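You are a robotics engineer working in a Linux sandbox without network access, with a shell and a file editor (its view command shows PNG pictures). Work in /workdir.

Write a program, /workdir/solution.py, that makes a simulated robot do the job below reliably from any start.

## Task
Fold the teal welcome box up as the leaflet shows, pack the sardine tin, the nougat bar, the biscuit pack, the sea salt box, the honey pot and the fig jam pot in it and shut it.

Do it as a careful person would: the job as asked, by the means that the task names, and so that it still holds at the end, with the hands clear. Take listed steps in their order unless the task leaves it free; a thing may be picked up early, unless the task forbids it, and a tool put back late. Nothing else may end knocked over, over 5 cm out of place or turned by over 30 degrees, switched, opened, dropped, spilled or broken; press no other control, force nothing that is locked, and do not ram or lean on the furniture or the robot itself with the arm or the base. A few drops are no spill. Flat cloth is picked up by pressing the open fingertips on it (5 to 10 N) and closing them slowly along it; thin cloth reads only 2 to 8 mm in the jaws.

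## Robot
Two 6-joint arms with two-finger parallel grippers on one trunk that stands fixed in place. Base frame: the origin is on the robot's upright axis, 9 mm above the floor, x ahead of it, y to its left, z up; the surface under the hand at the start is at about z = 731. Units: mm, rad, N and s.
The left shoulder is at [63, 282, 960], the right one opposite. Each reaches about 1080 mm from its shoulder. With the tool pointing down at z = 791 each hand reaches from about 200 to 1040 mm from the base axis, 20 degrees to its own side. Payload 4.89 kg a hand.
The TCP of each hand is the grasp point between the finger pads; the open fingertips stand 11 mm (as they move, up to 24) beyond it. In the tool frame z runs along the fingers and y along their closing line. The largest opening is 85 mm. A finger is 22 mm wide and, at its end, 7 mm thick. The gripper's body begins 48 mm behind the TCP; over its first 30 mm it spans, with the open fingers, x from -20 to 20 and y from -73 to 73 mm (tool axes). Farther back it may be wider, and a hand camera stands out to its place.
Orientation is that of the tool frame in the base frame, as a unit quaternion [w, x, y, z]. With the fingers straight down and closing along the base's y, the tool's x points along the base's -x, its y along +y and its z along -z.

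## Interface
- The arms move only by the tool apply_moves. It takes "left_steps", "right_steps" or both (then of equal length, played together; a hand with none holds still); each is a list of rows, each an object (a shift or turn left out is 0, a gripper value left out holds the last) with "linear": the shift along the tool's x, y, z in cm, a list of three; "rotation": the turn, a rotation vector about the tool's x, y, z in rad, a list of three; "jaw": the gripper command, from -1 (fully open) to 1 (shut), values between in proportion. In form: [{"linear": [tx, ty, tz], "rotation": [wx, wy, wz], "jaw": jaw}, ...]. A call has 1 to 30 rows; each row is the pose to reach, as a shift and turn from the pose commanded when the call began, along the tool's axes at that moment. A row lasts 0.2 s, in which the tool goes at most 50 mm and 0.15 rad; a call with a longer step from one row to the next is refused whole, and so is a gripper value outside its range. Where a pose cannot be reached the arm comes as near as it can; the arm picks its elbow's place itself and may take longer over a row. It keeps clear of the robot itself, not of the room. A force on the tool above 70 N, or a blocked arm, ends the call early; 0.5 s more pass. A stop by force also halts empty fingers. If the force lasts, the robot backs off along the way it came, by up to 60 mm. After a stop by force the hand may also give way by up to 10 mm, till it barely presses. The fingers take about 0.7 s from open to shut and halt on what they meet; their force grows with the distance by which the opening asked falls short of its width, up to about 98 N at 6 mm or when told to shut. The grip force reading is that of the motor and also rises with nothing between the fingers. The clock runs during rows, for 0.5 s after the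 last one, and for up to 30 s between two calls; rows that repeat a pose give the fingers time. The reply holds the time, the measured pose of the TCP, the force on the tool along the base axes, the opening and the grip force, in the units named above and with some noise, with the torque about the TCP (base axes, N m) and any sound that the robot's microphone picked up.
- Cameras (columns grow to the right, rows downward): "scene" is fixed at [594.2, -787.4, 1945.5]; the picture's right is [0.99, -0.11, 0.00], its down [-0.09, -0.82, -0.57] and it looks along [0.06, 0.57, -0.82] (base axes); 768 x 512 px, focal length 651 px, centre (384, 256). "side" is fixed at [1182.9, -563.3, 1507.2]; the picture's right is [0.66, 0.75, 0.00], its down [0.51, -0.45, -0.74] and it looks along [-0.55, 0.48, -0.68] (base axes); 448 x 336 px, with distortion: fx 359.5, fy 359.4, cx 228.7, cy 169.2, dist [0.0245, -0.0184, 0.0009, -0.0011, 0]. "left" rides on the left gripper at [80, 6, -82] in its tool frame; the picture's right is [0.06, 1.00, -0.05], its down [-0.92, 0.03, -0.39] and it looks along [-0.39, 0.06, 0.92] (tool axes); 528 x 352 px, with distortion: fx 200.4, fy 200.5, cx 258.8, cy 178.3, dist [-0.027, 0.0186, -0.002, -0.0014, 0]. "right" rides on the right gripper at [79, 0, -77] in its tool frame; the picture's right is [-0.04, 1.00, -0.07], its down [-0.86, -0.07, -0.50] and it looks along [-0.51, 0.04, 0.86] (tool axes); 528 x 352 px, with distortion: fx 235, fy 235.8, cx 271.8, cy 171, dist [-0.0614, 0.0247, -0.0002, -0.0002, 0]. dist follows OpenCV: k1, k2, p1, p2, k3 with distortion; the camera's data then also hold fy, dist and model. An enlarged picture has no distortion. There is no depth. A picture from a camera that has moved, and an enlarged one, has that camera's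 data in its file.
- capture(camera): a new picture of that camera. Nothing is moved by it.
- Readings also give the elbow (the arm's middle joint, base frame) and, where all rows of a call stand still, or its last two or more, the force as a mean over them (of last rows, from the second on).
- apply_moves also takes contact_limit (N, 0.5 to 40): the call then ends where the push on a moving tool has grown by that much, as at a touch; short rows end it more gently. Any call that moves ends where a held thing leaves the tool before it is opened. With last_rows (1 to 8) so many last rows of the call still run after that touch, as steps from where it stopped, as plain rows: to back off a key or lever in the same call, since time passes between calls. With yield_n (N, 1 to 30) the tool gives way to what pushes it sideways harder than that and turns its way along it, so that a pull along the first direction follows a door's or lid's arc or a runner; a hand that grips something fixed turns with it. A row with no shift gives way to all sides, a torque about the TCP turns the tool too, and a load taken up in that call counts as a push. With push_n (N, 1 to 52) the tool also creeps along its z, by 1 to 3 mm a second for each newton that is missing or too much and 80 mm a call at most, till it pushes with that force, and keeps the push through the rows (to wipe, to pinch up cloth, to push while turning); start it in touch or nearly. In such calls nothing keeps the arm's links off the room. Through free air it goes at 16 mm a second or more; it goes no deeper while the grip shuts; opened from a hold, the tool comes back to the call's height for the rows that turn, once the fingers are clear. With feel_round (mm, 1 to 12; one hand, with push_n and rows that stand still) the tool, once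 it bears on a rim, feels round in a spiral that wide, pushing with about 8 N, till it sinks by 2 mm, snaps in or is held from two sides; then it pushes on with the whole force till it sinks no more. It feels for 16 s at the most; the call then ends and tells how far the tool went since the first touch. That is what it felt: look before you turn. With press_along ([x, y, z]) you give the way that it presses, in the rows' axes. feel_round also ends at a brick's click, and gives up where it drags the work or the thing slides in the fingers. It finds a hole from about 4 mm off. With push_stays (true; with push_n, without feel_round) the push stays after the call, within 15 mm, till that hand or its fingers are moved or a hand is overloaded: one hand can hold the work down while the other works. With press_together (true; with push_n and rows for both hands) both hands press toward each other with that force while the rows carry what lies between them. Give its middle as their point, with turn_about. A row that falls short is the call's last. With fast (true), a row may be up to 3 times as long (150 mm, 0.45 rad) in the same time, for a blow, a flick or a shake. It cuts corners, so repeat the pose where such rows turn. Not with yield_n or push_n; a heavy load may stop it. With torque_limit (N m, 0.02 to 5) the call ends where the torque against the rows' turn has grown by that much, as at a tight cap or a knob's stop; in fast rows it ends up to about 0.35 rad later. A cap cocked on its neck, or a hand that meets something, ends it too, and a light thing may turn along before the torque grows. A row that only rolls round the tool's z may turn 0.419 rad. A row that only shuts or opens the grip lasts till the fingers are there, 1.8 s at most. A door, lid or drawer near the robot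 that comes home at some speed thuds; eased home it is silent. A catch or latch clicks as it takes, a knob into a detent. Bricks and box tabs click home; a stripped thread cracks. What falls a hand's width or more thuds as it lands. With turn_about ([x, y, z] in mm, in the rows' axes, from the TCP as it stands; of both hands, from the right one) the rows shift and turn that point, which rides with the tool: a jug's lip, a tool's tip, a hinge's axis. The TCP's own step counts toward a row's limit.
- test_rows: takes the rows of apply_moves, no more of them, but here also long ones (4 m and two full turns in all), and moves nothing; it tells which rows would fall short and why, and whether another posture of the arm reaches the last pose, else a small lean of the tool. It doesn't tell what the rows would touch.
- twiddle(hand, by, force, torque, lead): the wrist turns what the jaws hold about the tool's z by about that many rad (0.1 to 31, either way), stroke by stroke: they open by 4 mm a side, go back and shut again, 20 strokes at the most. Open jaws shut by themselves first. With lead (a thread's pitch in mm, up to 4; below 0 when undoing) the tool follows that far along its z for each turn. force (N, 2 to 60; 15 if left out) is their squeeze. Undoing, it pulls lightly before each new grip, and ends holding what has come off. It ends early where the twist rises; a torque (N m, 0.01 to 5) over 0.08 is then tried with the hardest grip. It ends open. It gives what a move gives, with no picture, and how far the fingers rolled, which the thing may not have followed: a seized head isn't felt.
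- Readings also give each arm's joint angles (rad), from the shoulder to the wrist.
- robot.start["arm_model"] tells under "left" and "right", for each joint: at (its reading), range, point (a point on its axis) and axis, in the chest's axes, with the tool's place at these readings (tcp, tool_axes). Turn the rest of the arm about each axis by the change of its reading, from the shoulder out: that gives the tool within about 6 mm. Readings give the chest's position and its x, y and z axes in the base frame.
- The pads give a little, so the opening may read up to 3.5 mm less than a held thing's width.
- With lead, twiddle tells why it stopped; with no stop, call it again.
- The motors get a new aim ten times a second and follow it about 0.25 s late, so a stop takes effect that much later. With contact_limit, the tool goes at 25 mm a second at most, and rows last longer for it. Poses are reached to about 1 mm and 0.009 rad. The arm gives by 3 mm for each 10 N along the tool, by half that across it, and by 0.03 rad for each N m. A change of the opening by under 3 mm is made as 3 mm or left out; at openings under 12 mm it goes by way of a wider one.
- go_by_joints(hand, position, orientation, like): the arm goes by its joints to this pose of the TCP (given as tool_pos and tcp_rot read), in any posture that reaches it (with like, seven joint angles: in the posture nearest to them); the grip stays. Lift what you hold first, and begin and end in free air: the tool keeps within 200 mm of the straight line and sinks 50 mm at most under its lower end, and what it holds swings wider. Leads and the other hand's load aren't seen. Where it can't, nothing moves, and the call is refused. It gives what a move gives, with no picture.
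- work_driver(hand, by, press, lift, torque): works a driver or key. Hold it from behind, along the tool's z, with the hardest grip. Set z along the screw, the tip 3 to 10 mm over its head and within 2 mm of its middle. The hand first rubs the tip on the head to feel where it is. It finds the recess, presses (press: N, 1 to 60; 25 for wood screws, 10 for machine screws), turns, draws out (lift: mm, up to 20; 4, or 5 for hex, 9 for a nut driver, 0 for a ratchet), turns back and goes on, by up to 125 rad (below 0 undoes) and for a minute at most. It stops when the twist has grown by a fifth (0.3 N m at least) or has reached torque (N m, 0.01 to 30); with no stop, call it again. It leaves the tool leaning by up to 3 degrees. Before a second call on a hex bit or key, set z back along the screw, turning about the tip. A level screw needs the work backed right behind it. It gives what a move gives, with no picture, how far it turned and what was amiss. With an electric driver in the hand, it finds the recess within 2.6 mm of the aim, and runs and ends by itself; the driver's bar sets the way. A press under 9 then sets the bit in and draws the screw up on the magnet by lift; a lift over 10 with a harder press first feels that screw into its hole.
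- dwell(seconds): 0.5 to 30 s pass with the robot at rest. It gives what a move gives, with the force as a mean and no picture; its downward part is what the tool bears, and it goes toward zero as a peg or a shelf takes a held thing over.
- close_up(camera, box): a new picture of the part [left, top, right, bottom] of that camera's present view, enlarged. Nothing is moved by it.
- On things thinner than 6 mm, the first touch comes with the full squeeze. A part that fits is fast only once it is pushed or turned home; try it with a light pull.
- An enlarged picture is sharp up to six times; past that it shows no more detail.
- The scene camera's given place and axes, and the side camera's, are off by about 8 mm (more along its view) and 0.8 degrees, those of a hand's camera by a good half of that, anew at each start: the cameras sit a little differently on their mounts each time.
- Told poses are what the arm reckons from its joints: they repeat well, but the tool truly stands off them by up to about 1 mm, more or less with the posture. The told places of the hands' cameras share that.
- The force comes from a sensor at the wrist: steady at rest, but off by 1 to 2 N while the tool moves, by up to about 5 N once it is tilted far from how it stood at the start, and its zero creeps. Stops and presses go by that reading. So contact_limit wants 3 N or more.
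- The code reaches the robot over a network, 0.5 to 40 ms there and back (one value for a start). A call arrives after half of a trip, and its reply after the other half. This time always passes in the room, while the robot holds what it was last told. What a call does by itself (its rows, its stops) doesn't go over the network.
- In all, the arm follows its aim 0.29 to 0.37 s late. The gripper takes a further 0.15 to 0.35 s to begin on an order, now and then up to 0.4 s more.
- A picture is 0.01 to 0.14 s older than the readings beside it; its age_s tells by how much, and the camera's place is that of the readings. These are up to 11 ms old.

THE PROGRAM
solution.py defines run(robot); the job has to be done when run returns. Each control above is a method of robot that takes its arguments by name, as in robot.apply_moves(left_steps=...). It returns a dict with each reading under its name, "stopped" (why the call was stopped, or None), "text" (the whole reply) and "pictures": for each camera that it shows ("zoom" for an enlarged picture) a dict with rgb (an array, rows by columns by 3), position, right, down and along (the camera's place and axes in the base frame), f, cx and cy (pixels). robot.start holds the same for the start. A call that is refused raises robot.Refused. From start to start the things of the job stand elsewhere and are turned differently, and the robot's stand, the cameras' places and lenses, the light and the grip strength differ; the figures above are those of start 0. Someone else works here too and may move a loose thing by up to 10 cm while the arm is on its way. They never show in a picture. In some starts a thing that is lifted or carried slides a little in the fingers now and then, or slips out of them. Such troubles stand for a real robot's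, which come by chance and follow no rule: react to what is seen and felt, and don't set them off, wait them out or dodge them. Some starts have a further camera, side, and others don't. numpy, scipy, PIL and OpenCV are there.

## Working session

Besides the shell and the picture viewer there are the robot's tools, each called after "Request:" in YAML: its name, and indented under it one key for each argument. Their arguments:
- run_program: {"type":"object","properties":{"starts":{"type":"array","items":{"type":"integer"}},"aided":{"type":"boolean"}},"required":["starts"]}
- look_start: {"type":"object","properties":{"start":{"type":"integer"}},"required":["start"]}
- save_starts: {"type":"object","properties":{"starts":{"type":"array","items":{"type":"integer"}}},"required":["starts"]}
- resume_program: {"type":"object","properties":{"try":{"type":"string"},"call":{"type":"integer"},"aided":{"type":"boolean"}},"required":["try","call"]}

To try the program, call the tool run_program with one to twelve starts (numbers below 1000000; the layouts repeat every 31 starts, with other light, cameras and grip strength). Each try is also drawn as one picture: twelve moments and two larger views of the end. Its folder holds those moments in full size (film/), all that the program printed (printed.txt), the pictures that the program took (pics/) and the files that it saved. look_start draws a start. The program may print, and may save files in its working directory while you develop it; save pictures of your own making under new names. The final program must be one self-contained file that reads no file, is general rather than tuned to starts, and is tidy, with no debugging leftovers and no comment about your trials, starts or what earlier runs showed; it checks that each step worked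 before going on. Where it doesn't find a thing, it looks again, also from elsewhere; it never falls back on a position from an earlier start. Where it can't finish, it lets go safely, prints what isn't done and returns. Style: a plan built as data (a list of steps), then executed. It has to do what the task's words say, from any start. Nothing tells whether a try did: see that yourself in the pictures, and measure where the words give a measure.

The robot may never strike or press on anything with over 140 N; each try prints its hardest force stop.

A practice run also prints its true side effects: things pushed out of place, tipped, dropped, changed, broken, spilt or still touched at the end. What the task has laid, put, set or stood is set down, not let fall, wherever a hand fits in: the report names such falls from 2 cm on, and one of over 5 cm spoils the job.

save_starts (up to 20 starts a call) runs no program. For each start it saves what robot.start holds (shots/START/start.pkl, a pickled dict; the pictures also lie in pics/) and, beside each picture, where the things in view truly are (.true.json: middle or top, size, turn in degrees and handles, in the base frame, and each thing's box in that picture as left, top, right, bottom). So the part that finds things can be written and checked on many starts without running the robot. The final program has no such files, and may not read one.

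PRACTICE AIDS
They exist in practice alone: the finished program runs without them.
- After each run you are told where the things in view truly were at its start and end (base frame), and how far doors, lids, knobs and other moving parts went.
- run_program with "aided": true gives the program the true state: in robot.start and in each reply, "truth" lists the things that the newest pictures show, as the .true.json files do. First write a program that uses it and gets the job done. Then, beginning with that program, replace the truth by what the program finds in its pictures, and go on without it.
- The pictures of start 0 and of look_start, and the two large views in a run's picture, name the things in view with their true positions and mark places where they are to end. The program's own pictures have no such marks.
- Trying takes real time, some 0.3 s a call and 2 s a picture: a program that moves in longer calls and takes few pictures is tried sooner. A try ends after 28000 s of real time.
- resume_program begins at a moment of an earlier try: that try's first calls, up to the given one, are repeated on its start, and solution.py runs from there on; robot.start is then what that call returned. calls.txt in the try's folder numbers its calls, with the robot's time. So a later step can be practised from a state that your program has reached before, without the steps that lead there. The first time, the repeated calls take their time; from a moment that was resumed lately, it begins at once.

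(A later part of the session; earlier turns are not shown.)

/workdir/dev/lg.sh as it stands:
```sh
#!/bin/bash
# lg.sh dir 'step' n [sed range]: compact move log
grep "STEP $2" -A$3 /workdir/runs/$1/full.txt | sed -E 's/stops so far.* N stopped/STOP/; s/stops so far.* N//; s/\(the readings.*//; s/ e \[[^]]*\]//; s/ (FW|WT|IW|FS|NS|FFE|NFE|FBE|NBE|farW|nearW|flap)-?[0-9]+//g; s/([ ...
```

```bash
cd /workdir && wc -l src/*.py && cat src/p6_fold.py
```

```text
    20 src/dev_a.py
    63 src/dev_b.py
    24 src/dev_log.py
    13 src/dev_x.py
   396 src/p1_core.py
   295 src/p2_box.py
   169 src/p3_things.py
   203 src/p4_survey.py
   358 src/p5_carry.py
   449 src/p6_fold.py
    78 src/p7_plan.py
  2068 total

# ---------------------------------------------------------------------------------- folding

PRY_GAP = 26.0
GIVE = 0.36  # mm that a hand gives way for each newton across it
# The push and the height of each try to pry. Low fingers may meet the table's edge, high ones miss the card's.
PRY_TRIES = (12, -1), (15, 1), (18, -1), (18, 1.6), (20, 0.4)
FLOOR_HOLD = ((0, -50), tool(-90, 0, -14))


def pry_poses(hand):
    """Where the fingers stand, upright, to lift the far side, the front and the lid off the table."""
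    return {"far side": (vec(-SIDE_EDGE - 18, SIDE[hand] * 45, 0), tool(), PRY_GAP),
            "front": (vec(0, FRONT_EDGE - 18, 0), tool(-90), PRY_GAP),
            "lid": (vec(0, FLAP_EDGE + 18, 0), tool(-90), PRY_GAP)}


def pry(arms, hand, edge, inward, lean, rot, lift, push, height):
    """Get the fingers under a flat panel: one drags its edge up, the other takes it over lower down.

    The wrist leans along `lean` meanwhile. Returns the edge's point as it was felt.
    """
    half = PRY_GAP / 2 + 7
    sense = -lean @ np.cross(Z, inward)
    first, second = (PAD * inward - half * lean) @ rot, (PAD * inward + half * lean) @ rot
    roll = np.degrees(np.arcsin(lift / (2 * half)))
    level = turn(Z, -4 * sense) @ rot
    rolled = turn(inward, roll * sense) @ level
    swapped = turn(inward, roll * sense) @ turn(Z, 4 * sense) @ rot

    def corner_at(point, pose_rot=level, corner=first):
        return point - pose_rot @ corner, pose_rot, PRY_GAP

    start = edge - half * lean + height * Z
    arms.travel(hand, corner_at(start - 7 * inward + 9 * Z))
    arms.move(hand, corner_at(start - 7 * inward), corner_at(start + 3 * inward), step=4)
    felt = arms.pose(hand)[0] + level @ first
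    pressed = felt + inward * push * GIVE
    beside = pressed + 2 * half * cos_sin(roll)[0] * lean
    arms.move(hand, corner_at(pressed - 0.3 * Z),
              corner_at(pressed + (lift + 0.5) * Z + 0.7 * inward, rolled),
              corner_at(beside + Z + 0.7 * inward, swapped, second), step=2.2)
    return felt + half * lean


def stand_by(arms, hand):
    """Hover beside the box on the hand's own side, with the box in view."""
    arms.lift_off(hand)
    arms.hover(hand, (-30, SIDE[hand] * 170, 150), tool(0, 10), PRY_GAP)


def hold_down(job, hand, place, rot, force):
    """Hold the box down with one hand, while the other one's camera sees where it lies."""
    job.arms.hover(hand, (*place, 70), rot, 0)
    job.eyes.track_box(OTHER[hand])
    job.arms.press(hand, place, rot, force)
    job.eyes.track_box(OTHER[hand])


def hold_floor(job, hand):
    """Hold the floor down, the wrist leaning out of the other hand's way."""
    if hand not in job.arms.pressing:
        stand_by(job.arms, OTHER[hand])
        place = vec(0, SIDE[hand] * 58, 20)
        lean = job.arms.least_lean(hand, lambda lean: [(place, tool(0, lean, SIDE[hand] * 25), 0)])
        hold_down(job, hand, place[:2], tool(0, lean, SIDE[hand] * 25), 50)


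def draw_closer(job):
    """Take the standing near side between the fingers and slide the box to its place of work."""
    arms = job.arms
    for _ in range(3):
        goal = Frame(arms.frame.from_base(job.work_place.origin), job.work_place.yaw - arms.frame.yaw)
        if np.linalg.norm(goal.origin) + 3 * abs(goal.yaw) < 6:
            return
        tip, rot = vec(HALF_X + 1, -10, 28), tool(-90)
        arms.lift_off("right")
        arms.rest("right")
        arms.travel("left", (tip, rot, 30))
        arms.move("left", (tip, rot, 0), wait=4)
        tip, rot = goal.to_base(tip), goal.rot @ rot
        arms.move("left", (tip, rot, None), step=5, wait=1)
        arms.move("left", (tip, rot, 30), wait=3)
        arms.move("left", (tip + 60 * Z, rot, None))
        arms.frame = job.work_place
        arms.hover("left", (-20, -80, 150), tool(0, 10), PRY_GAP)
        job.eyes.track_box("left")
    raise Trouble("the box does not follow the hand")


def angle_from_above(job, hand, panel, point):
    """Hover with the camera over the point and measure the panel's angle."""
    job.arms.hover(hand, point + (-35, 0, 55), tool(), height=80)
    return job.eyes.measure_angle(hand, panel)


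def fold_side(job, panel, sign):
    """Lift a side wall and bend it well past upright, so that it stays up when it springs back."""
    arms, rot = job.arms, tool()
    hand = "left" if sign > 0 else min(HANDS, key=lambda hand: max(arms.lack(hand, pry_poses(hand)["far side"]), -15))
    hold_floor(job, OTHER[hand])
    y, hinge, depth, bend = SIDE[hand] * 45, HALF_X, 9.0, 156

    def on_face(angle, radius, gap=None, deeper=0.0):
        c, s = cos_sin(angle)
        return vec(sign * (hinge + PAD + radius * c + 1.5 * s), y, 1.5 + radius * s - 1.5 * c - deeper), rot, gap

    def under_edge(angle):
        c, s = cos_sin(angle)
        return vec(sign * (hinge + PAD + 46.5 * c + 1.5 * s), y, 49.5 * s - 7), rot, None

    for push, height in PRY_TRIES:
        if job.angles[panel] < 35:
            edge = pry(arms, hand, vec(sign * SIDE_EDGE, y, 0), -sign * X, SIDE[hand] * Y, rot, 7, push, height)
            hinge = sign * edge[0] - WALL
        else:
            arms.travel(hand, (vec(sign * (SIDE_EDGE + 16), y, 4), rot, PRY_GAP), 75)
        arms.move(hand, *map(under_edge, (12, 20, 30, 40, 50, 60)), on_face(75, 40), on_face(90, 37))
        arms.move(hand, on_face(95, 39, 0))
        for _ in range(6):
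            arms.move(hand, *(on_face(angle, 40) for angle in (112, 125, 140)), on_face(bend, 40, None, depth), step=15)
            lag = arms.pose(hand)[0][2] - on_face(bend, 40)[0][2]
            if lag < 2 - depth:
                break
            depth = min(14.0, depth + 0.7 * (lag - 2.7))
        arms.move(hand, *(on_face(angle, 37) for angle in (120, 100, 80, 65)))
        if angle_from_above(job, hand, panel, vec(sign * HALF_X, y, 50)) > 83:
            job.angles.update(dict.fromkeys(hanging_on(panel)[1:], -31.0))  # the floor has bent the ears back
            return
        bend += 3 * (job.angles[panel] > 35)
    raise Trouble(f"the {panel} does not stay up")


def fold_ear(job, panel, sign, hand):
    """Swing an ear of a standing side wall inward, far enough to stay across the box."""
    arms, end, bend = job.arms, SIDE[hand], 176 if hand == "left" else 172
    hinge = vec(sign * HALF_X, end * EAR_HINGE, 0)
    if hand == "left":
        hold_floor(job, "right")
    else:
        hold_tray(job)

    def on_face(angle, lean):
        # High up and drawing toward the crease, the fingers keep the ear's corner out of the floor's slot.
        c, s = cos_sin(angle)
        normal = vec(sign * c, end * s, 0)
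        radius, height = np.interp(angle, (-55, 30, 110), (38, 46, 37)), np.interp(angle, (110, 145), (32, 22))
        return against(hinge + vec(-sign * s * radius, end * c * radius, height) + 1.5 * normal, normal, tool(0, lean))

    lean = arms.least_lean(hand, lambda lean: [lifted(on_face(-55, lean), 46, 0)])
    for _ in range(3):
        start = max(job.angles[panel] - 35, -55) if job.angles[panel] > 20 else -55
        arms.travel(hand, on_face(start, lean), 75)
        angles = [*np.arange(start + 15, bend, 15), *[bend, 145, 120, 145] * 4, *np.linspace(bend, 60, 6)]
        arms.move(hand, *(on_face(angle, lean) for angle in angles), step=25)
        if angle_from_above(job, hand, panel, vec(sign * 70, end * 100, 50)) > 82:
            return
        bend += 4
    raise Trouble(f"the {panel} does not stay in")


def square_side(arms, sign):
    """Push a side wall upright; where it sags, its ear stands too high for the wall to roll over it."""
    def beside(out, lean, z=50):
        return vec(sign * (HALF_X + out), -40, z) + tool(0, lean) @ vec(sign * PAD, 0, 12), tool(0, lean), 0

    lean = arms.least_lean("left", lambda lean: [beside(22, lean, 85)])
    arms.travel("left", beside(22, lean), 75)
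    arms.move("left", *(beside(out, lean) for out in (0.5, 0.5, 0.5, 10)), step=4)


def raise_front(job):
    """Lift the front panel, bend its top over first and then raise the wall."""
    arms, rot = job.arms, tool(-90)
    hold_floor(job, "right")

    def circle(angle, radius=78, y=0.0, z=1.5):
        return y - radius * cos_sin(angle)[0], z + radius * cos_sin(angle)[1]

    way = [(-100 * cos_sin(angle)[0], 103 * cos_sin(angle)[1] - 12) for angle in (12, 20, 28)]
    way += [circle(angle, 53, -46, 2 - (angle - 40) / 12) for angle in (50, 65, 76)]
    way += [*map(circle, (52, 62, 72, 82, 90, 100, 110, 117)), (41, 60), (43, 50), (43, 50), (43, 50), (41, 60)]
    way += [*map(circle, (117, 100, 85)), (-30, 78), (-75, 72), (-85, 110)]
    for sign in (1, -1):
        square_side(arms, sign)
    for push, height in PRY_TRIES:
        edge = pry(arms, "left", vec(0, FRONT_EDGE, 0), Y, X, rot, 12, push, height)
        arms.frame = arms.frame.moved(0, np.clip(edge[1] - FRONT_EDGE, -2, 2))
        job.angles.update({"front wall": 42.0, "wall top": 33.0})
        arms.move("left", *((vec(0, y - HALF_Y - PAD, z), rot, None) for y, z in way))
        arms.hover("left", (0, -175, 110), tool(0, 0, -30), 47)
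        if job.eyes.measure_front("left") > 20:
            return
        job.eyes.track_box("left")
    raise Trouble("the front wall does not come up")


def roll_front(job):
    """Roll the inner wall over the ears, pinch it and push it down till its tabs click into the floor."""
    arms = job.arms
    hold_floor(job, "right")

    def inner_tip(y, z, lean, gap):
        return vec(0, y - HALF_Y, z) - gap / 2 * upright(lean), tool(0, 0, -lean), gap

    def folding(angle, radius, lean):
        c, s = cos_sin(angle)
        y = 6.8 + radius * c + s
        return inner_tip(y, 50.7 - radius * s - 1.5 * c, lean, (y + 2.5) / cos_sin(lean)[0])

    arms.travel("left", inner_tip(-92, 50, 30, 14), 100)
    arms.move("left", inner_tip(-62, 50, 30, 14), inner_tip(-48, 63, 30, 47), step=10, wait=1)
    over = ((-30, 74), (-10, 78), (10, 75), (26, 66), (35, 57), (39, 49))
    arms.move("left", *(inner_tip(y, z, 30, 47) for y, z in over), step=7)
    # The fingertip folds the wall, slides toward its edge while it is slack, and leads it down to the floor.
    # The pad takes the edge over only then: on a flatter wall it would stick and jam it.
    for point in ((15, 31, 27), (30, 30, 24), (45, 29, 20), (56, 28, 17), (41, 33, 17), (39, 42, 15),
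                  (46, 43, 10), (52, 43, 6), (58, 43, 3), (63, 43, 0)):
        arms.move("left", folding(*point), step=3, wait=1)
    # While it pinches, the inner pad also lifts, which eases the tabs over the floor.
    for y, z, lean in ((28.5, 4, 0), (24.5, 4, 0), (20, 5.5, 3), (16, 6.5, 6), (12, 7, 7), (9, 7, 4)):
        arms.move("left", inner_tip(y, z, lean, y + 1.5), step=8, wait=1)
        if arms.width("left") > y + 13:
            arms.move("left", inner_tip(42, 10, 0, 55), step=8, wait=3)
            arms.move("left", inner_tip(42, 100, 0, 55), step=15)
            raise Trouble("the inner wall has jammed")
    job.angles.update(dict.fromkeys(LOCKED, 90.0))
    for pull in range(4):
        for _ in range(2):
            arms.move("left", inner_tip(3.5 - pull, 6, 0, 3), wait=3)
            arms.move("left", inner_tip(13, 4.5, 0, 19), wait=2)
        arms.travel("left", inner_tip(10, 60, 0, 0), 65)
        for z in (46, 43, 40):
            if arms.clicks < 2:
                arms.move("left", inner_tip(10, z, 0, 0), step=3, wait=1)
        arms.move("left", inner_tip(10, 90, 0, 0), step=20)
        if arms.clicks >= 2:
            return
        arms.move("left", inner_tip(24, 90, 0, 34), wait=3)
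        arms.move("left", inner_tip(24, 4.5, 0, 34), inner_tip(14, 4.5, 0, 19), step=10)
    raise Trouble("the inner wall's tabs did not click home")


def hold_tray(job):
    """Hold the tray down with the left hand, just behind the front wall."""
    if "left" not in job.arms.pressing:
        stand_by(job.arms, "right")
        hold_down(job, "left", *FLOOR_HOLD, 50)


def raise_back(job):
    """Lift the lid by its end and swing it up, which bends the back wall upright."""
    arms, rot = job.arms, tool(-90)
    corner = vec(0, -PAD, 14) @ rot
    hold_tray(job)

    def at_edge(angle, lean, radius):
        leaning = turn(X, -lean) @ rot
        return HALF_Y * Y + radius * upright(angle) - leaning @ corner, leaning, None

    arc = [(20, 35), (30, 30), (45, 20), (60, 10), (75, 5)]
    for push, height in PRY_TRIES:
        length = pry(arms, "right", vec(0, FLAP_EDGE, 0), -Y, X, rot, 14, push - 4, height)[1] - HALF_Y
        way = [(8, 0), (9, 35), *arc, (90, 0), (90, 0), (90, 0), *arc[::-1]]
        arms.move("right", *(at_edge(angle, lean, length - 2.8) for angle, lean in way),
                  at_edge(18, 35, length + 30), step=25)
        arms.hover("right", (0, 330, 230), tool(0, 0, 25), 85, 200)
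        if job.eyes.measure_lid("right") > 11:
            return
    raise Trouble("the back wall does not come up")


HELD_WALL = 58.0  # the back wall's angle while the lid is held upright
LID_FOOT = vec(0, HALF_Y, 1.5) + WALL * upright(HELD_WALL)


def wing_tool(sign, lean):
    """The left hand reaches over the lid's top, turned so that the hands' cameras keep apart."""
    return turn(X, 45) @ tool(15 * sign, lean)


def wing_lean(arms):
    return arms.least_lean("left", lambda lean: [(LID_FOOT + (-135, 38, 167), wing_tool(-1, lean), 0),
                                                 (LID_FOOT + (-137, -70, 162), wing_tool(-1, lean), 0)])


def take_lid(job):
    """Scoop the leaning lid up, grip it across the flap's crease and swing the back wall upright with it."""
    arms = job.arms
    hold_tray(job)
    rot = tool(0, wing_lean(arms))
    slope = lid_slope(job.angles)
    low = min(slope - 8, 14)

    def lower_tip(angle, tilt, depth, gap=85):
        lean = 90 - angle + tilt
        point = vec(0, HALF_Y, 1.5) + (FLAP_EDGE - HALF_Y - depth) * upright(angle)
        return point - max(gap / 2 - 1.5, 0) * upright(-lean), turn(X, -lean) @ rot, gap

    way = [(slope + 15, -30, -12), (low + 10, -30, -12), (low, -30, -12), (low, -25, 15), (24, -15, 15), (36, -5, 15),
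           (40, 0, 35, 70), (40, 0, 65, 36)]
    arms.travel("right", lower_tip(*way[0]), 200)
    arms.move("right", *(lower_tip(*point) for point in way), step=30)
    arms.move("right", lower_tip(40, 0, 65, 12), lower_tip(40, 0, 65, 0), step=4, wait=4)
    if not 1.5 < arms.width("right") < 6:
        arms.move("right", lower_tip(40, 0, 60, 36), lower_tip(40, 0, -30), step=15)
        raise Trouble("the lid is not between the fingers")
    # A light pull keeps the lid's own crease straight; where it slackens tells how deep the grip is.
    way = [(50, 0, 54), (60, 0, 50), (70, 0, 48), (80, 0, 47), *[(70, 0, 47), (88, 3, 47), (88, 3, 47)] * 3]
    arms.move("right", *(lower_tip(*point, 0) for point in way), step=20)
    for depth in range(49, 66, 3):
        arms.move("right", lower_tip(86, 0, depth, 0))
        if arms.force("right")[2] > -5:
            break
    arms.move("right", (LID_FOOT + (arms.pose("right")[0][2] - 1 - WALL) * Z, rot, 0), step=10, wait=1)
    job.angles.update({"back wall": HELD_WALL, "lid": 90 - HELD_WALL})
    arms.lift_off("left")


def fold_wing(job, panel, sign):
    """Hook a wing forward by its top edge, then bend it almost flat onto the lid."""
    arms, bend = job.arms, 175
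    rot = wing_tool(sign, wing_lean(arms))

    def beside(out, y, z):
        return LID_FOOT + (sign * (LID_HALF + out), y, z), rot, 0

    def on_face(angle):
        c, s = cos_sin(angle)
        normal = vec(sign * s, c, 0)
        return against(beside(30 * c, -30 * s, 106)[0] + 1.5 * normal, normal, rot)

    for _ in range(3):
        arms.travel("left", beside(45, -70, 162), 190)
        if job.angles[panel] < 55:
            arms.move("left", beside(40, 35, 166))
            arms.move("left", beside(40, 35, 133), beside(42, 5, 131), beside(34, -20, 122), beside(22, -28, 110), step=8)
        else:
            arms.move("left", on_face(50))
        angles = [*np.linspace(90, bend, 6), *[140, 115, 140, bend] * 6, *np.linspace(bend, 65, 6)]
        arms.move("left", *map(on_face, angles), beside(35, -70, 152), step=15)
        arms.hover("left", *beside(-55 * sign, -107, 152))
        if job.eyes.measure_angle("left", panel) > 86 + 3 * sign:  # the near wing is seen at a slant
            return
        bend += 2
    raise Trouble(f"the {panel} does not stay in")


def fold_flap(job):
    """Take the flap alone and turn it over while the lid is laid back; it is left springy."""
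    arms = job.arms
    rot = tool(0, wing_lean(arms))
    hold_down(job, "left", *FLOOR_HOLD, 20)
    grip = arms.pose("right")[0]
    higher = vec(*grip[:2], LID_FOOT[2] + LID + 14)
    crease = higher[1:] - (HALF_Y, 15.5)
    arms.move("right", (grip - 3 * Y, rot, 12), wait=3)
    arms.move("right", (higher - 3 * Y, rot, 12), (higher, rot, 0), step=20, wait=4)

    def holding(lid, flap, gap=None, out=14):
        along = lid + flap + 5
        radius = np.interp(lid, (40, heading(crease)), (211, np.linalg.norm(crease)))
        return vec(grip[0], HALF_Y, 1.5) + radius * upright(lid) + out * upright(along), turn(X, along - 90) @ rot, gap

    way = (70, 20), (60, 32), (50, 45), (42, 58), (35, 70), (27, 85), (20, 100), (17, 115)
    arms.move("right", *(holding(*point) for point in way), step=15)
    held = 1.5 < arms.width("right") < 6
    arms.move("right", holding(20, 100), holding(25, 80), holding(30, 58), step=15)
    arms.move("right", holding(30, 58, 50), wait=3)
    arms.move("right", holding(30, 58, 50, 70))
    arms.hover("right", (20, 250, 230), tool(0, 15), 85, 200)
    job.angles["flap"] = 58.0
    job.eyes.measure_lid("right")
    if not held or job.eyes.measure_angle("right", "flap") < 35:
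        raise Trouble("the flap is not folded")
    arms.lift_off("left")


def shut_lid(job):
    """The right hand swings the lid down while the left tucks the flap in and then presses it flush."""
    arms = job.arms

    def on_lid(wall, lid, radius, lean=45):
        normal = upright(wall + lid - 90)
        point = vec(0, HALF_Y, 1.5) + WALL * upright(wall) + radius * upright(wall + lid) + 1.5 * normal
        return against(point, normal, tool(0, 0, lean))

    def face_at(y, z, lean=6):
        rot = tool(-90, 0, -lean)
        return vec(0, y, z) + PAD * rot[:, 0], rot, 0

    def on_flap(flap):
        tip = vec(0, HALF_Y, 1.5 + WALL) + LID * upright(158) + FLAP * upright(158 + flap) + 1.5 * upright(68 + flap)
        return face_at(tip[1], tip[2] - 7)

    arms.rest("right")
    if lid_slope(job.angles) < 90:
        arms.hover("left", (-30, -90, 170), tool(0, 10), 0, 170)
        job.eyes.track_box("left")
    arms.travel("left", face_at(-HALF_Y - 12, 33, 30), 120)
    arms.move("left", face_at(-HALF_Y - 1, 33, 30), step=6)
    low = min(lid_slope(job.angles) - 8, 18)
    arms.travel("right", on_lid(low, 3, 215, 40), 200)
    arms.move("right", on_lid(low, 3, 150, 60), step=20)
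    # The wings pass the ears only if the back wall stands upright: push at its top, then go on over the lid's crease.
    way = (35, 3, 150), (55, 3, 150), (75, 3, 150), (35, 52, 15), (50, 40, 10), (70, 20, 8), (80, 10, 8)
    arms.move("right", *(on_lid(*point, 55) for point in way), step=15)
    way = (0, 8, 55), (15, 22), (30, 32), (45, 42), (58, 55), (68, 70), (70, 83)
    arms.move_gently("right", *(on_lid(89, *point) for point in way))
    arms.move("left", face_at(-125, 33, 30), face_at(-125, 85), step=20)
    arms.move("left", *map(on_flap, (50, 60, 70, 80, 90, 100)), face_at(-73, 62), step=5)
    arms.move_together({"right": [on_lid(89, 76, 83), on_lid(89, 80, 84), on_lid(89, 85, 85)],
                        "left": [face_at(-73, 56), face_at(-74, 56), face_at(-76, 56)]}, step=2.5)
    arms.move("left", face_at(-95, 57), step=8)
    arms.travel("left", (vec(0, -58, 100), tool(-90), 0), 105)
    free = arms.force("left")
    for z in (74, 66, 58, 52.5):
        arms.move("left", (vec(0, -58, z), tool(-90), 0), step=6)
        if (arms.force("left") - free)[2] > 6:
            break
    arms.move("right", (arms.pose("right")[0] + (0, 90, 70), tool(0, 0, 30), 0), step=25)
    arms.rest("right")
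    if not seen_shut(job):
        raise Trouble("the lid does not stay shut")


def seen_shut(job):
    job.arms.hover("left", (60, -110, 150), tool(-45, 15, -15), 85, 150)
    return job.eyes.lid_is_shut("left")


def push_back(job):
    """Slide the shut box away from the table's edge if it had to be folded close to it."""
    arms, rot = job.arms, tool(0, 15)
    for _ in range(3):
        if room_to_edge(job, arms.frame) > 15:
            return
        way = next((way for way in range(10, 60, 5) if room_to_edge(job, arms.frame.moved(-way, 0)) > 25), 60)
        tip = against(vec(HALF_X + CARD / 2, 0, 16), X, rot)[0]
        arms.travel("left", (tip + 12 * X, rot, 70))
        arms.move("left", (tip - way * X, rot, None), step=5, wait=1)
        arms.move("left", (tip + (12 - way) * X, rot, None))
        arms.frame = arms.frame.moved(-way, 0)
        arms.hover("left", (-20, -80, 170), tool(0, 10), 85)
        job.eyes.track_box("left")
        if not seen_shut(job):
            raise Trouble("the lid has come open")
    raise Trouble("the box still stands at the table's edge")
```

```bash
cd /workdir && dev/lg.sh 073_start66 'take_lid' 30; for d in runs/07[13]_start* runs/068_start*; do echo $d $(grep -E '^c[0-9]+ t[0-9]+ (take_lid|far wing|near wing|fold_flap)' $d/full.txt | sed -E 's/.* (e[-0-9,]+)$/\1/' | tr '\n' ' '); done
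```

```text
STEP take_lid after call 165
 c166 r [-0 233 200] F [0 -0 0] w84.8/0
 c167 r [-0 219 134] F [0 0 -0] w36.0/0 lid16
 c168 r [-0 230 121] F [0 3 -0] w3.2/17 lid10
 c170 r [0 94 206] F [1 2 -10] w4.0/18 lid7
 c171 r [0 101 204] F [1 0 -10] w3.2/18 lid8
 c172 r [0 100 201] F [1 0 -9] w3.2/17 lid8
 c173 r [0 100 198] F [1 0 -9] w3.2/17 lid8
 c174 r [0 100 194] F [0 1 -9] w3.2/18 lid8
 c175 r [0 100 192] F [1 1 -9] w3.2/18 lid8
 c176 r [0 100 191] F [1 1 -3] w3.2/17 lid8
 c177 r [0 111 187] F [2 -1 -1] w3.2/18 lid24
 c178 l [2 -39 80] F [-1 0 -0] w0.0/18 lid26
c165 take_lid | lid26 e1,0,-0
STEP fold_wing far wing after call 179
 c180 l [-137 42 204] F [-1 1 -0] w0.0/17 BW63 lid26
 c181 l [-132 147 209] F [-1 2 -0] w0.0/18 BW63 lid26
 c182 l [-115 84 160] F [-8 4 11] w0.0/18 BW43 lid47
 c184 l [-127 42 195] F [-1 1 -0] w0.0/18 BW42 lid47
 c185 l [-146 5 195] F [-2 2 -0] w0.0/17 BW42 lid47
c179 far wing farW=96/88 | BW42 lid47 e-25,14,-0
STEP fold_wing near wing after call 187
 c188 l [136 42 204] F [-2 1 -1] w0.0/18 BW42 lid47
 c189 l [132 146 208] F [-1 -3 0] w0.0/18 BW42 lid47
 c190 l [115 85 155] F [5 2 9] w0.0/18 BW41 lid48
 c192 l [127 42 194] F [-2 1 -1] w0.0/17 BW33 lid56
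 c193 l [36 5 194] F [-1 2 -1] w0.0/18 BW33 lid56
 c195 l [137 42 204] F [-1 1 -0] w0.0/18 BW33 lid56
 c196 l [119 105 155] F [-1 1 -0] w0.0/17 BW33 lid56
 c199 l [126 42 195] F [-1 2 -1] w0.0/18 BW33 lid56
 c200 l [37 4 195] F [-1 1 -0] w0.0/18 BW33 lid56
runs/071_start58 e-0,-3,-0 e0,-4,-0 e-0,-5,-0 e-0,-1,1
runs/071_start59 e4,-1,1 e5,0,1 e5,0,1 e-2,1,-1
runs/071_start61 e1,-5,0 e1,-5,0 e1,-5,0 e-1,-0,0
runs/071_start62
runs/071_start63 e1,-9,1 e-0,-7,-0 e1,-6,-0 e-4,2,0
runs/071_start64 e-0,-6,-1 e-1,-2,-1 e-1,-2,-1 e-3,-3,-1
runs/071_start65
runs/071_start70 e2,-4,1 e2,-6,1 e2,-5,1 e-0,0,0
runs/071_start71 e2,-2,-0 e3,-5,1 e3,-5,-0 e-2,-1,-0
runs/071_start72 e0,-1,-0 e1,-2,1 e1,-2,1 e-2,-1,0
runs/071_start75 e1,-5,-1 e1,-5,0 e1,-8,0 e-0,0,-0
runs/071_start81 e3,-2,-0 e3,-3,-0 e3,-3,-0 e-1,-2,0
runs/073_start58 e-0,0,-0 e0,-4,-0 e-0,-6,-0 e-2,-1,1
runs/073_start61 e2,-3,0 e1,-3,0 e1,-4,0 e-1,-1,-0
runs/073_start62 e-1,-6,-0 e-2,-5,-0 e-1,-6,-0 e0,-1,0
runs/073_start65 e1,0,-1 e2,-3,0 e2,-3,0 e-0,1,-0
runs/073_start66 e1,0,-0 e-25,14,-0 e41,18,-0
runs/073_start67 e4,0,0 e1,1,0 e2,-0,0 e-1,-0,0
runs/073_start68 e3,-1,-0 e3,-5,1 e3,-5,1 e0,-0,0
runs/073_start69 e1,-0,0 e1,-1,0 e1,-1,0 e-1,2,-0
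runs/073_start73 e2,0,-0 e2,-3,1 e2,-3,1 e-0,1,-0
runs/073_start74 e1,1,-0 e2,0,1 e2,0,1 e-1,-0,-0
runs/068_start35 e3,-5,1 e3,-6,1 e3,-5,1 e0,-0,-0
runs/068_start37 e-1,-0,-0 e-0,-3,-0 e-1,-4,-0 e-1,1,-1
runs/068_start38 e2,-7,0 e3,-5,0 e3,-4,0 e-1,1,0
runs/068_start46 e0,-1,-1 e1,-2,0 e1,-2,0 e1,-1,-0
runs/068_start48 e1,-7,-1 e-0,-8,-1 e1,-9,0 e0,-1,0
runs/068_start49 e1,-4,-0 e-0,-6,-0 e2,-5,-1 e0,0,-0
runs/068_start5 e0,-2,-0 e1,-4,-0 e1,-5,-0 e-0,-0,0
runs/068_start51 e0,-5,0 e1,-6,0 e2,-8,0 e0,1,0
runs/068_start52 e3,0,-0 e3,-0,-0 e3,0,-0 e-1,-0,-0
runs/068_start54 e0,-3,-0 e-1,-5,-0 e-1,-5,-0 e-0,1,-0
runs/068_start56 e0,-8,0 e0,-8,0 e1,-8,0 e0,-0,-0
runs/068_start57 e0,-4,-1 e0,-4,0 e-0,-6,0 e-1,-0,-1
```

```bash
cd /workdir && cat src/p2_box.py src/p7_plan.py
```

```text
# ---------------------------------------------------------------------------------- the box

HALF_X, HALF_Y, LID_HALF = 96.5, 86.5, 92.0
WALL, LID, FLAP, CARD = 49.1, 163.0, 40.2, 3.0
SIDE_EDGE, FRONT_EDGE, FLAP_EDGE, EAR_HINGE = 145.6, -189.3, 338.8, 83.3


def blank_panels():
    """Each panel's parent, the way it extends from its crease, and its outline, beginning on the crease."""
    def mirrored(*corners):
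        return np.array([*corners, *((-x, y) for x, y in corners[::-1])])

    panels = {"floor": (None, Y, mirrored((HALF_X, -HALF_Y), (HALF_X, HALF_Y))),
              "front wall": ("floor", -Y, mirrored((98, -HALF_Y), (98, -135.7))),
              "wall top": ("front wall", -Y, mirrored((93.5, -135.7), (93.5, -142.5))),
              "inner wall": ("wall top", -Y, mirrored((93.5, -142.5), (90.5, FRONT_EDGE))),
              "back wall": ("floor", Y, mirrored((HALF_X, HALF_Y), (HALF_X, 135.6))),
              "lid": ("back wall", Y, mirrored((LID_HALF, 135.6), (LID_HALF, 298.6))),
              "flap": ("lid", Y, mirrored((86.5, 298.6), (75.5, FLAP_EDGE)))}
    for name, sign in (("far", -1), ("near", 1)):
        def outline(*corners):
            return np.array(corners) * (sign, 1)

        side = name + " side"
        panels[side] = "floor", sign * X, outline((HALF_X, -EAR_HINGE), (SIDE_EDGE, -EAR_HINGE),
                                                  (SIDE_EDGE, EAR_HINGE), (HALF_X, EAR_HINGE))
        for ear, end, tip in ((" front ear", -1, 142), (" back ear", 1, 139)):
            panels[name + ear] = side, end * Y, (1, end) * outline(
                (100, EAR_HINGE), (144, EAR_HINGE), (144, tip - 19), (134, tip), (100, tip))
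        panels[name + " wing"] = "lid", sign * X, outline(
            (LID_HALF, 140), (106, 147), (120, 163), (132, 187), (132, 274), (LID_HALF, 291))
    return panels


PANELS = blank_panels()
LOCKED = ("far side", "near side", "far front ear", "near front ear", "front wall", "wall top", "inner wall")


def panel_poses(frame, angles):
    """For each panel, the rotation and shift that take the flat blank's points into the base frame."""
    poses = {None: (frame.rot, frame.origin)}
    for name, (parent, way, outline) in PANELS.items():
        rot, shift = poses[parent]
        crease, fold = vec(*outline[0], CARD / 2), turn(np.cross(way, Z), angles[name])
        poses[name] = rot @ fold, shift + rot @ (crease - fold @ crease)
    del poses[None]
    return poses


def panel_solids(frame, angles):
    return {name: prism(PANELS[name][2], 0, CARD, *pose) for name, pose in panel_poses(frame, angles).items()}


def lid_slope(angles):
    """The angle at which the open lid's end is seen from the back wall's crease."""
    return angles["back wall"] + 0.8 * angles["lid"]


def hanging_on(panel):
    """The panel and all that turn with it."""
    return [panel] + [name for child in PANELS if PANELS[child][0] == panel for name in hanging_on(child)]


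# ---------------------------------------------------------------------------------- seeing the box

def sample(image, pixels):
    """The image's values at these pixels; NaN outside it."""
    flat = pixels.reshape(-1, 2).astype(np.float32)
    grid = np.resize(flat, (len(flat) // 1024 + 1, 1024, 2))
    values = cv2.remap(image, grid, None, cv2.INTER_LINEAR, borderValue=(np.nan,) * 4)
    return values.reshape(-1, *image.shape[2:])[:len(flat)].reshape(*pixels.shape[:-1], *image.shape[2:])


def without_print(paint, size):
    return cv2.morphologyEx(paint, cv2.MORPH_CLOSE, cv2.getStructuringElement(cv2.MORPH_ELLIPSE, (int(size) | 1,) * 2))


def mean_of_seen(values):
    return np.nansum(values, 0) / np.maximum(np.isfinite(values).sum(0), 1)


class View:
    """One picture, with its camera's place and the hands that may hide parts of it."""

    def __init__(self, camera, picture, hands, error):
        self.camera, self.hands = camera, hands
        self.rgb = picture["rgb"].astype(np.float32)
        self.told = vec(*picture["position"]), np.column_stack([picture[key] for key in ("right", "down", "along")])
        self.focal = vec(picture["f"], picture.get("fy", picture["f"]))
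        self.centre = vec(picture["cx"], picture["cy"]) - 0.5
        self.dist = vec(*picture.get("dist", np.zeros(5)))
        self.correct(error)
        red, green, blue = cv2.split(cv2.GaussianBlur(self.rgb, (0, 0), 0.6))
        self.cool = (green + blue) / 2 - red
        self.teal = ramp(self.cool / (red + green + blue + 15), 0.03, 0.14) * ramp(
            abs(green - blue) / (green + blue + 15), 0.21, 0.14)
        self.colours = {}

    def correct(self, error):
        place, axes = self.told
        self.place, self.axes = place + axes @ error[:3], axes @ turn(error[3:], 1)

    def project(self, points):
        x, y, depth = np.moveaxis((points - self.place) @ self.axes, -1, 0)
        x, y = x / np.maximum(depth, 1), y / np.maximum(depth, 1)
        k1, k2, p1, p2, k3 = self.dist
        r2 = np.minimum(x * x + y * y, 2.8)
        scale = 1 + r2 * (k1 + r2 * (k2 + r2 * k3)) + 2 * np.clip(p1 * y + p2 * x, -0.01, 0.01)
        return self.centre + self.focal * np.stack([x * scale + p2 * r2, y * scale + p1 * r2], -1)

    def rays(self, pixels):
        plain = cv2.undistortPoints(((pixels - self.centre) / self.focal).reshape(-1, 1, 2), np.eye(3), self.dist)
        return raised(plain[:, 0], 1) @ self.axes.T

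    def hidden(self, points):
        """Which points lie behind a hand."""
        depth = cast(self.place, points.reshape(-1, 3) - self.place, self.hands)[0]
        return depth.reshape(points.shape[:-1]) < 1

    def without_hands(self, image):
        """The image with NaN where a hand is in the way."""
        pixels = np.stack(np.meshgrid(*(np.arange(4, size, 8) for size in image.shape[::-1])), -1)
        covered = np.isfinite(cast(self.place, self.rays(pixels), self.hands)[0]).reshape(pixels.shape[:2])
        return np.where(cv2.resize(covered.astype(np.uint8), image.shape[::-1]), np.nan, image)


def find_edges(view, frame, angles, reach):
    """Match the box's expected outline with the edges of teal in the picture, up to `reach` pixels away.

    Returns {panel: (flat points, pixels found, outward normals)} and the number of points tried.
    """
    solids = list(panel_solids(frame, angles).values())
    steps = np.arange(-reach - 2, reach + 2.1, 0.5)
    matches, tried = {}, 0
    for name, (rot, shift) in panel_poses(frame, angles).items():
        flat, outward = rim_points(PANELS[name][2], 6)
        flat = raised(flat, CARD * ((view.place - shift) @ rot[:, 2] > 0))
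        points = flat @ rot.T + shift
        pixels = view.project(points)
        along = view.project(points + np.cross(Z, raised(outward, 0)) @ rot.T) - pixels
        normals = unit(along[:, ::-1] * (1, -1))
        normals *= np.sign(np.sum(normals * (view.project(points + raised(outward, 0) @ rot.T) - pixels), 1))[:, None]
        profile = pixels[:, None] + steps[:, None] * normals[:, None]
        cool, teal = sample(view.cool, profile), sample(view.teal, profile)
        usable = np.isfinite(cool).all(1) & ~view.hidden(points)
        for offset in (-4, -1.5, 1.5, 4):
            usable &= cast(view.place, view.rays(pixels + offset * normals), solids)[1] == (offset < 0)
        fall = np.nan_to_num(cool[:, 3:-5] - cool[:, 5:-3])
        fits = (teal[:, :-8] > 0.6) & (teal[:, 8:] < 0.4)
        best = np.argmax(fall * fits * (1 - 0.4 * abs(steps[4:-4]) / reach), 1)
        weight = np.maximum(fall, 0) ** 2 * (abs(np.arange(fall.shape[1]) - best[:, None]) <= 3) + 1e-9
        found = pixels + normals * (weight @ steps[4:-4] / weight.sum(1))[:, None]
        keep = usable & fits[np.arange(len(best)), best]
        matches[name] = flat[keep], found[keep], normals[keep]
        tried += usable.sum()
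    return matches, tried


class Eyes:
    """Keeps the box frame and the panels' angles in line with the pictures."""

    def __init__(self, arms, angles):
        self.arms, self.angles = arms, angles
        self.errors = {camera: np.zeros(6) for camera in (*HANDS, "scene")}

    def look(self, camera):
        picture = self.arms.robot.capture(camera=camera)["pictures"][camera]
        return View(camera, picture, self.arms.solids(), self.errors[camera])

    def search(self, views, span, span_yaw):
        """Shift the box to where the most of it falls on teal, from coarse to fine."""
        poses = panel_poses(Frame(np.zeros(3), 0), self.angles)
        teals, points = [view.without_hands(view.teal) for view in views], []
        for name, (rot, shift) in poses.items():
            flat, outward = rim_points(PANELS[name][2], 35)
            points.extend(raised(flat - 4 * outward, CARD) @ rot.T + shift)
        while span > 8:
            frame = self.arms.frame
            shifts = raised(np.array(list(product(np.linspace(-span, span, 17), repeat=2))), 0)
            yaws = frame.yaw + np.linspace(-span_yaw, span_yaw, 11)
            placed = np.array([Frame(frame.origin, yaw).to_base(points) + shifts[:, None] for yaw in yaws])
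            score = mean_of_seen([sample(teal, view.project(placed)) for view, teal in zip(views, teals)]).mean(-1)
            i, j = np.unravel_index(score.argmax(), score.shape)
            self.arms.frame = Frame(frame.origin + shifts[j], yaws[i])
            span, span_yaw = span / 4, span_yaw / 3

    def fit(self, views, height_doubt=0.0, cameras=(), reaches=(12, 6, 3)):
        """Fit the box's outline to the views, along with the errors of the given cameras' mounts.

        Returns for each view how many points of the outline were found where they belong, and of how many.
        """
        frame, angles, errors = self.arms.frame, dict(self.angles), dict(self.errors)
        loose = [name for name, angle in angles.items() if angle not in (0, 90)]
        doubt = vec(30, 30, 8, height_doubt, *[5] * len(loose), *[4, 4, 7, 0.6, 0.6, 0.6] * len(cameras))

        def adopt(scaled):
            change = scaled * doubt
            self.arms.frame = frame.moved(*change[:4])
            self.angles.update({name: angles[name] + step for name, step in zip(loose, change[4:])})
            for camera, step in zip(cameras, change[4 + len(loose):].reshape(-1, 6)):
                self.errors[camera] = errors[camera] + step
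            for view in views:
                view.correct(self.errors[view.camera])

        def misses(scaled):
            adopt(scaled)
            poses = panel_poses(self.arms.frame, self.angles)
            parts = []
            for view, match in zip(views, matches):
                points = np.vstack([flat @ poses[name][0].T + poses[name][1] for name, (flat, _, _) in match.items()])
                _, found, normals = map(np.vstack, zip(*match.values()))
                parts.append(np.sum((view.project(points) - found) * normals, 1))
            return parts

        scaled = np.zeros(len(doubt))
        for reach in reaches:
            matches, tried = zip(*(find_edges(view, self.arms.frame, self.angles, reach) for view in views))
            scaled = least_squares(lambda scaled: np.concatenate([*misses(scaled), 0.7 * scaled]), scaled,
                                   bounds=(-4, 4), loss="cauchy", f_scale=reach / 4, max_nfev=15).x
            good = [np.sum(abs(part) < 1.3) for part in misses(scaled)]
        return np.array(good), np.maximum(tried, 20)

    def track_box(self, hand):
        """Find the box again from where the hand is; if it has moved far, search for it."""
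        frame, angles = self.arms.frame, dict(self.angles)
        views, tries = [], []
        for cameras, span in (((hand,), 0), (("scene", OTHER[hand]), 0), ((), 120), ((), 360)):
            views += map(self.look, cameras)
            self.search(views, span, 30)
            found, tried = self.fit(views, reaches=(16, 10, 6, 3) if span else (12, 6, 3))
            self.angles.update(angles)
            if max(found / tried) > 0.6 and found.sum() > 0.4 * tried.sum():
                return
            self.arms.frame = frame
            tries.append((found.sum(), found.sum() / tried.sum(), span))
        # Partly hidden, the box counts as unmoved if no other place fits better.
        _, share, span = max(tries)
        if span or share < 0.3:
            raise Trouble("the box is not seen clearly")

    def agreement(self, view, panel, choices):
        """How well the picture agrees with each choice of angles for a panel and those that hang on it."""
        frame, moving = self.arms.frame, hanging_on(panel)
        region = np.zeros(view.teal.shape, np.uint8)
        for choice in choices:
            poses = panel_poses(frame, {**self.angles, **choice})
            for name in moving:
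                corners = view.project(raised(PANELS[name][2], CARD / 2) @ poses[name][0].T + poses[name][1])
                cv2.fillConvexPoly(region, np.clip(corners, -2000, 2000).astype(np.int32), 1)
        pixels = np.argwhere(cv2.dilate(region, np.ones((7, 7))))[:, ::-1]
        pixels = pixels[np.random.default_rng(0).permutation(len(pixels))[:9000]]
        rays, seen = view.rays(pixels), view.teal[pixels[:, 1], pixels[:, 0]] - 0.6
        others = [solid for name, solid in panel_solids(frame, self.angles).items() if name not in moving]
        depth, teal = cast(view.place, rays, others)
        hands = cast(view.place, rays, view.hands)[0]
        scores = []
        for choice in choices:
            solids = panel_solids(frame, {**self.angles, **choice})
            own_depth, own_teal = cast(view.place, rays, [solids[name] for name in moving])
            scores.append(seen @ (np.where(own_depth < depth, own_teal, teal) & np.isinf(hands)))
        return np.array(scores)

    def choose(self, view, panel, ranges):
        """Adopt the mix of angles from these ranges that agrees best with the picture."""
        choices = [dict(zip(ranges, angles)) for angles in product(*ranges.values())]
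        self.angles.update(choices[self.agreement(view, panel, choices).argmax()])

    def measure_angle(self, hand, panel):
        """A panel's angle: by its brown cut edge where that shows against the card, else by its outline."""
        view, angles = self.look(hand), np.arange(0.5, 125, 1.5)
        flat, outward = rim_points(PANELS[panel][2], 2)
        edge = raised(flat[outward @ PANELS[panel][1][:2] > 0.99], CARD / 2)
        poses = [panel_poses(self.arms.frame, {**self.angles, panel: angle})[panel] for angle in angles]
        stripes = view.without_hands(without_print(view.teal, 13) - view.teal)
        brown = np.array([np.nan_to_num(sample(stripes, view.project(edge @ rot.T + shift))).mean() for rot, shift in poses])
        if brown.max() > 0.6:
            self.angles[panel] = angles[np.convolve(brown, np.ones(3), "same").argmax()]
        else:
            self.choose(view, panel, {panel: angles})
        return self.angles[panel]

    def measure_front(self, hand):
        self.choose(self.look(hand), "front wall", {"front wall": range(1, 95, 7), "wall top": range(1, 50, 15)})
        return self.angles["front wall"]

    def measure_lid(self, hand):
        self.choose(self.look(hand), "back wall", {"back wall": range(1, 50, 3), "lid": range(-3, 50, 4)})
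        return lid_slope(self.angles)

    def lid_is_shut(self, hand):
        view = self.look(hand)
        self.angles.update(dict.fromkeys(hanging_on("back wall"), 90.0))
        self.choose(view, "lid", {"lid": np.arange(60, 99, 1.0), "flap": (90, 40)})
        return self.angles["lid"] > 87 and self.angles["flap"] == 90

# ---------------------------------------------------------------------------------- the plan

# What to do, how often to try it, the function that does it, and its arguments.
PLAN = [
    ("find the flat box", 3, find_blank),
    ("find the table and the things on it", 1, map_table),
    ("make room to work", 3, make_room),
    ("fold the near side up", 2, fold_side, "near side", 1),
    ("draw the box within reach", 2, draw_closer),
    ("fold the far side up", 2, fold_side, "far side", -1),
    ("turn the far front ear in", 2, fold_ear, "far front ear", -1, "left"),
    ("turn the near front ear in", 2, fold_ear, "near front ear", 1, "left"),
    ("raise the front wall", 2, raise_front),
    ("roll the inner wall over the ears", 3, roll_front),
    ("turn the far back ear in", 2, fold_ear, "far back ear", -1, "right"),
    ("turn the near back ear in", 2, fold_ear, "near back ear", 1, "right"),
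    ("raise the back wall", 2, raise_back),
    ("take the lid up", 2, take_lid),
    ("fold the far wing in", 2, fold_wing, "far wing", -1),
    ("fold the near wing in", 2, fold_wing, "near wing", 1),
    ("fold the flap", 1, fold_flap),
    *((f"pack the {name}", 4, pack, name) for name in THINGS),
    ("shut the lid", 3, shut_lid),
    ("leave the box clear of the table's edge", 1, push_back),
]


def hands_off(job):
    """Stop pressing on the box and set down what is being carried."""
    arms = job.arms
    for hand in HANDS:
        arms.lift_off(hand)
    if job.carrier:
        tip, rot = arms.pose(job.carrier)
        arms.lower(job.carrier, (vec(*tip[:2], 5), rot, None), 4)
        release(job, 40)


def attempt(job, tries, action, arguments):
    for tries_left in reversed(range(tries)):
        try:
            return action(job, *arguments)
        except Trouble as trouble:
            if isinstance(trouble, Dropped) and job.carrier and job.arms.grip(job.carrier) < 0.5:
                job.carrier = None
            if not tries_left:
                raise
            print(f"Trying again: {trouble}.")
            hands_off(job)


def open_jaws(job):
    arms = job.arms
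    for hand in HANDS:
        if arms.width(hand) > arms.gap[hand] + 1:
            arms.settle(hand)
            arms.move(hand, (*arms.pose(hand), arms.width(hand) + 15), wait=4)
            arms.move(hand, arms.within_reach(hand, lifted(arms.pose(hand), 80)), step=15, wait=2)


def withdraw(job):
    job.arms.rest(*HANDS, height=270)


def run(robot):
    job = Job(robot)
    for number, (_, tries, action, *arguments) in enumerate(PLAN):
        try:
            attempt(job, tries, action, arguments)
        except (Trouble, robot.Refused) as trouble:
            print(f"Stopped: {trouble}. Not done: {'; '.join(step[0] for step in PLAN[number:])}.")
            break
    else:
        print("The box is folded, packed and shut.")
    for action in (hands_off, open_jaws, withdraw):
        with suppress(Trouble, robot.Refused):
            attempt(job, 2, action, ())
```

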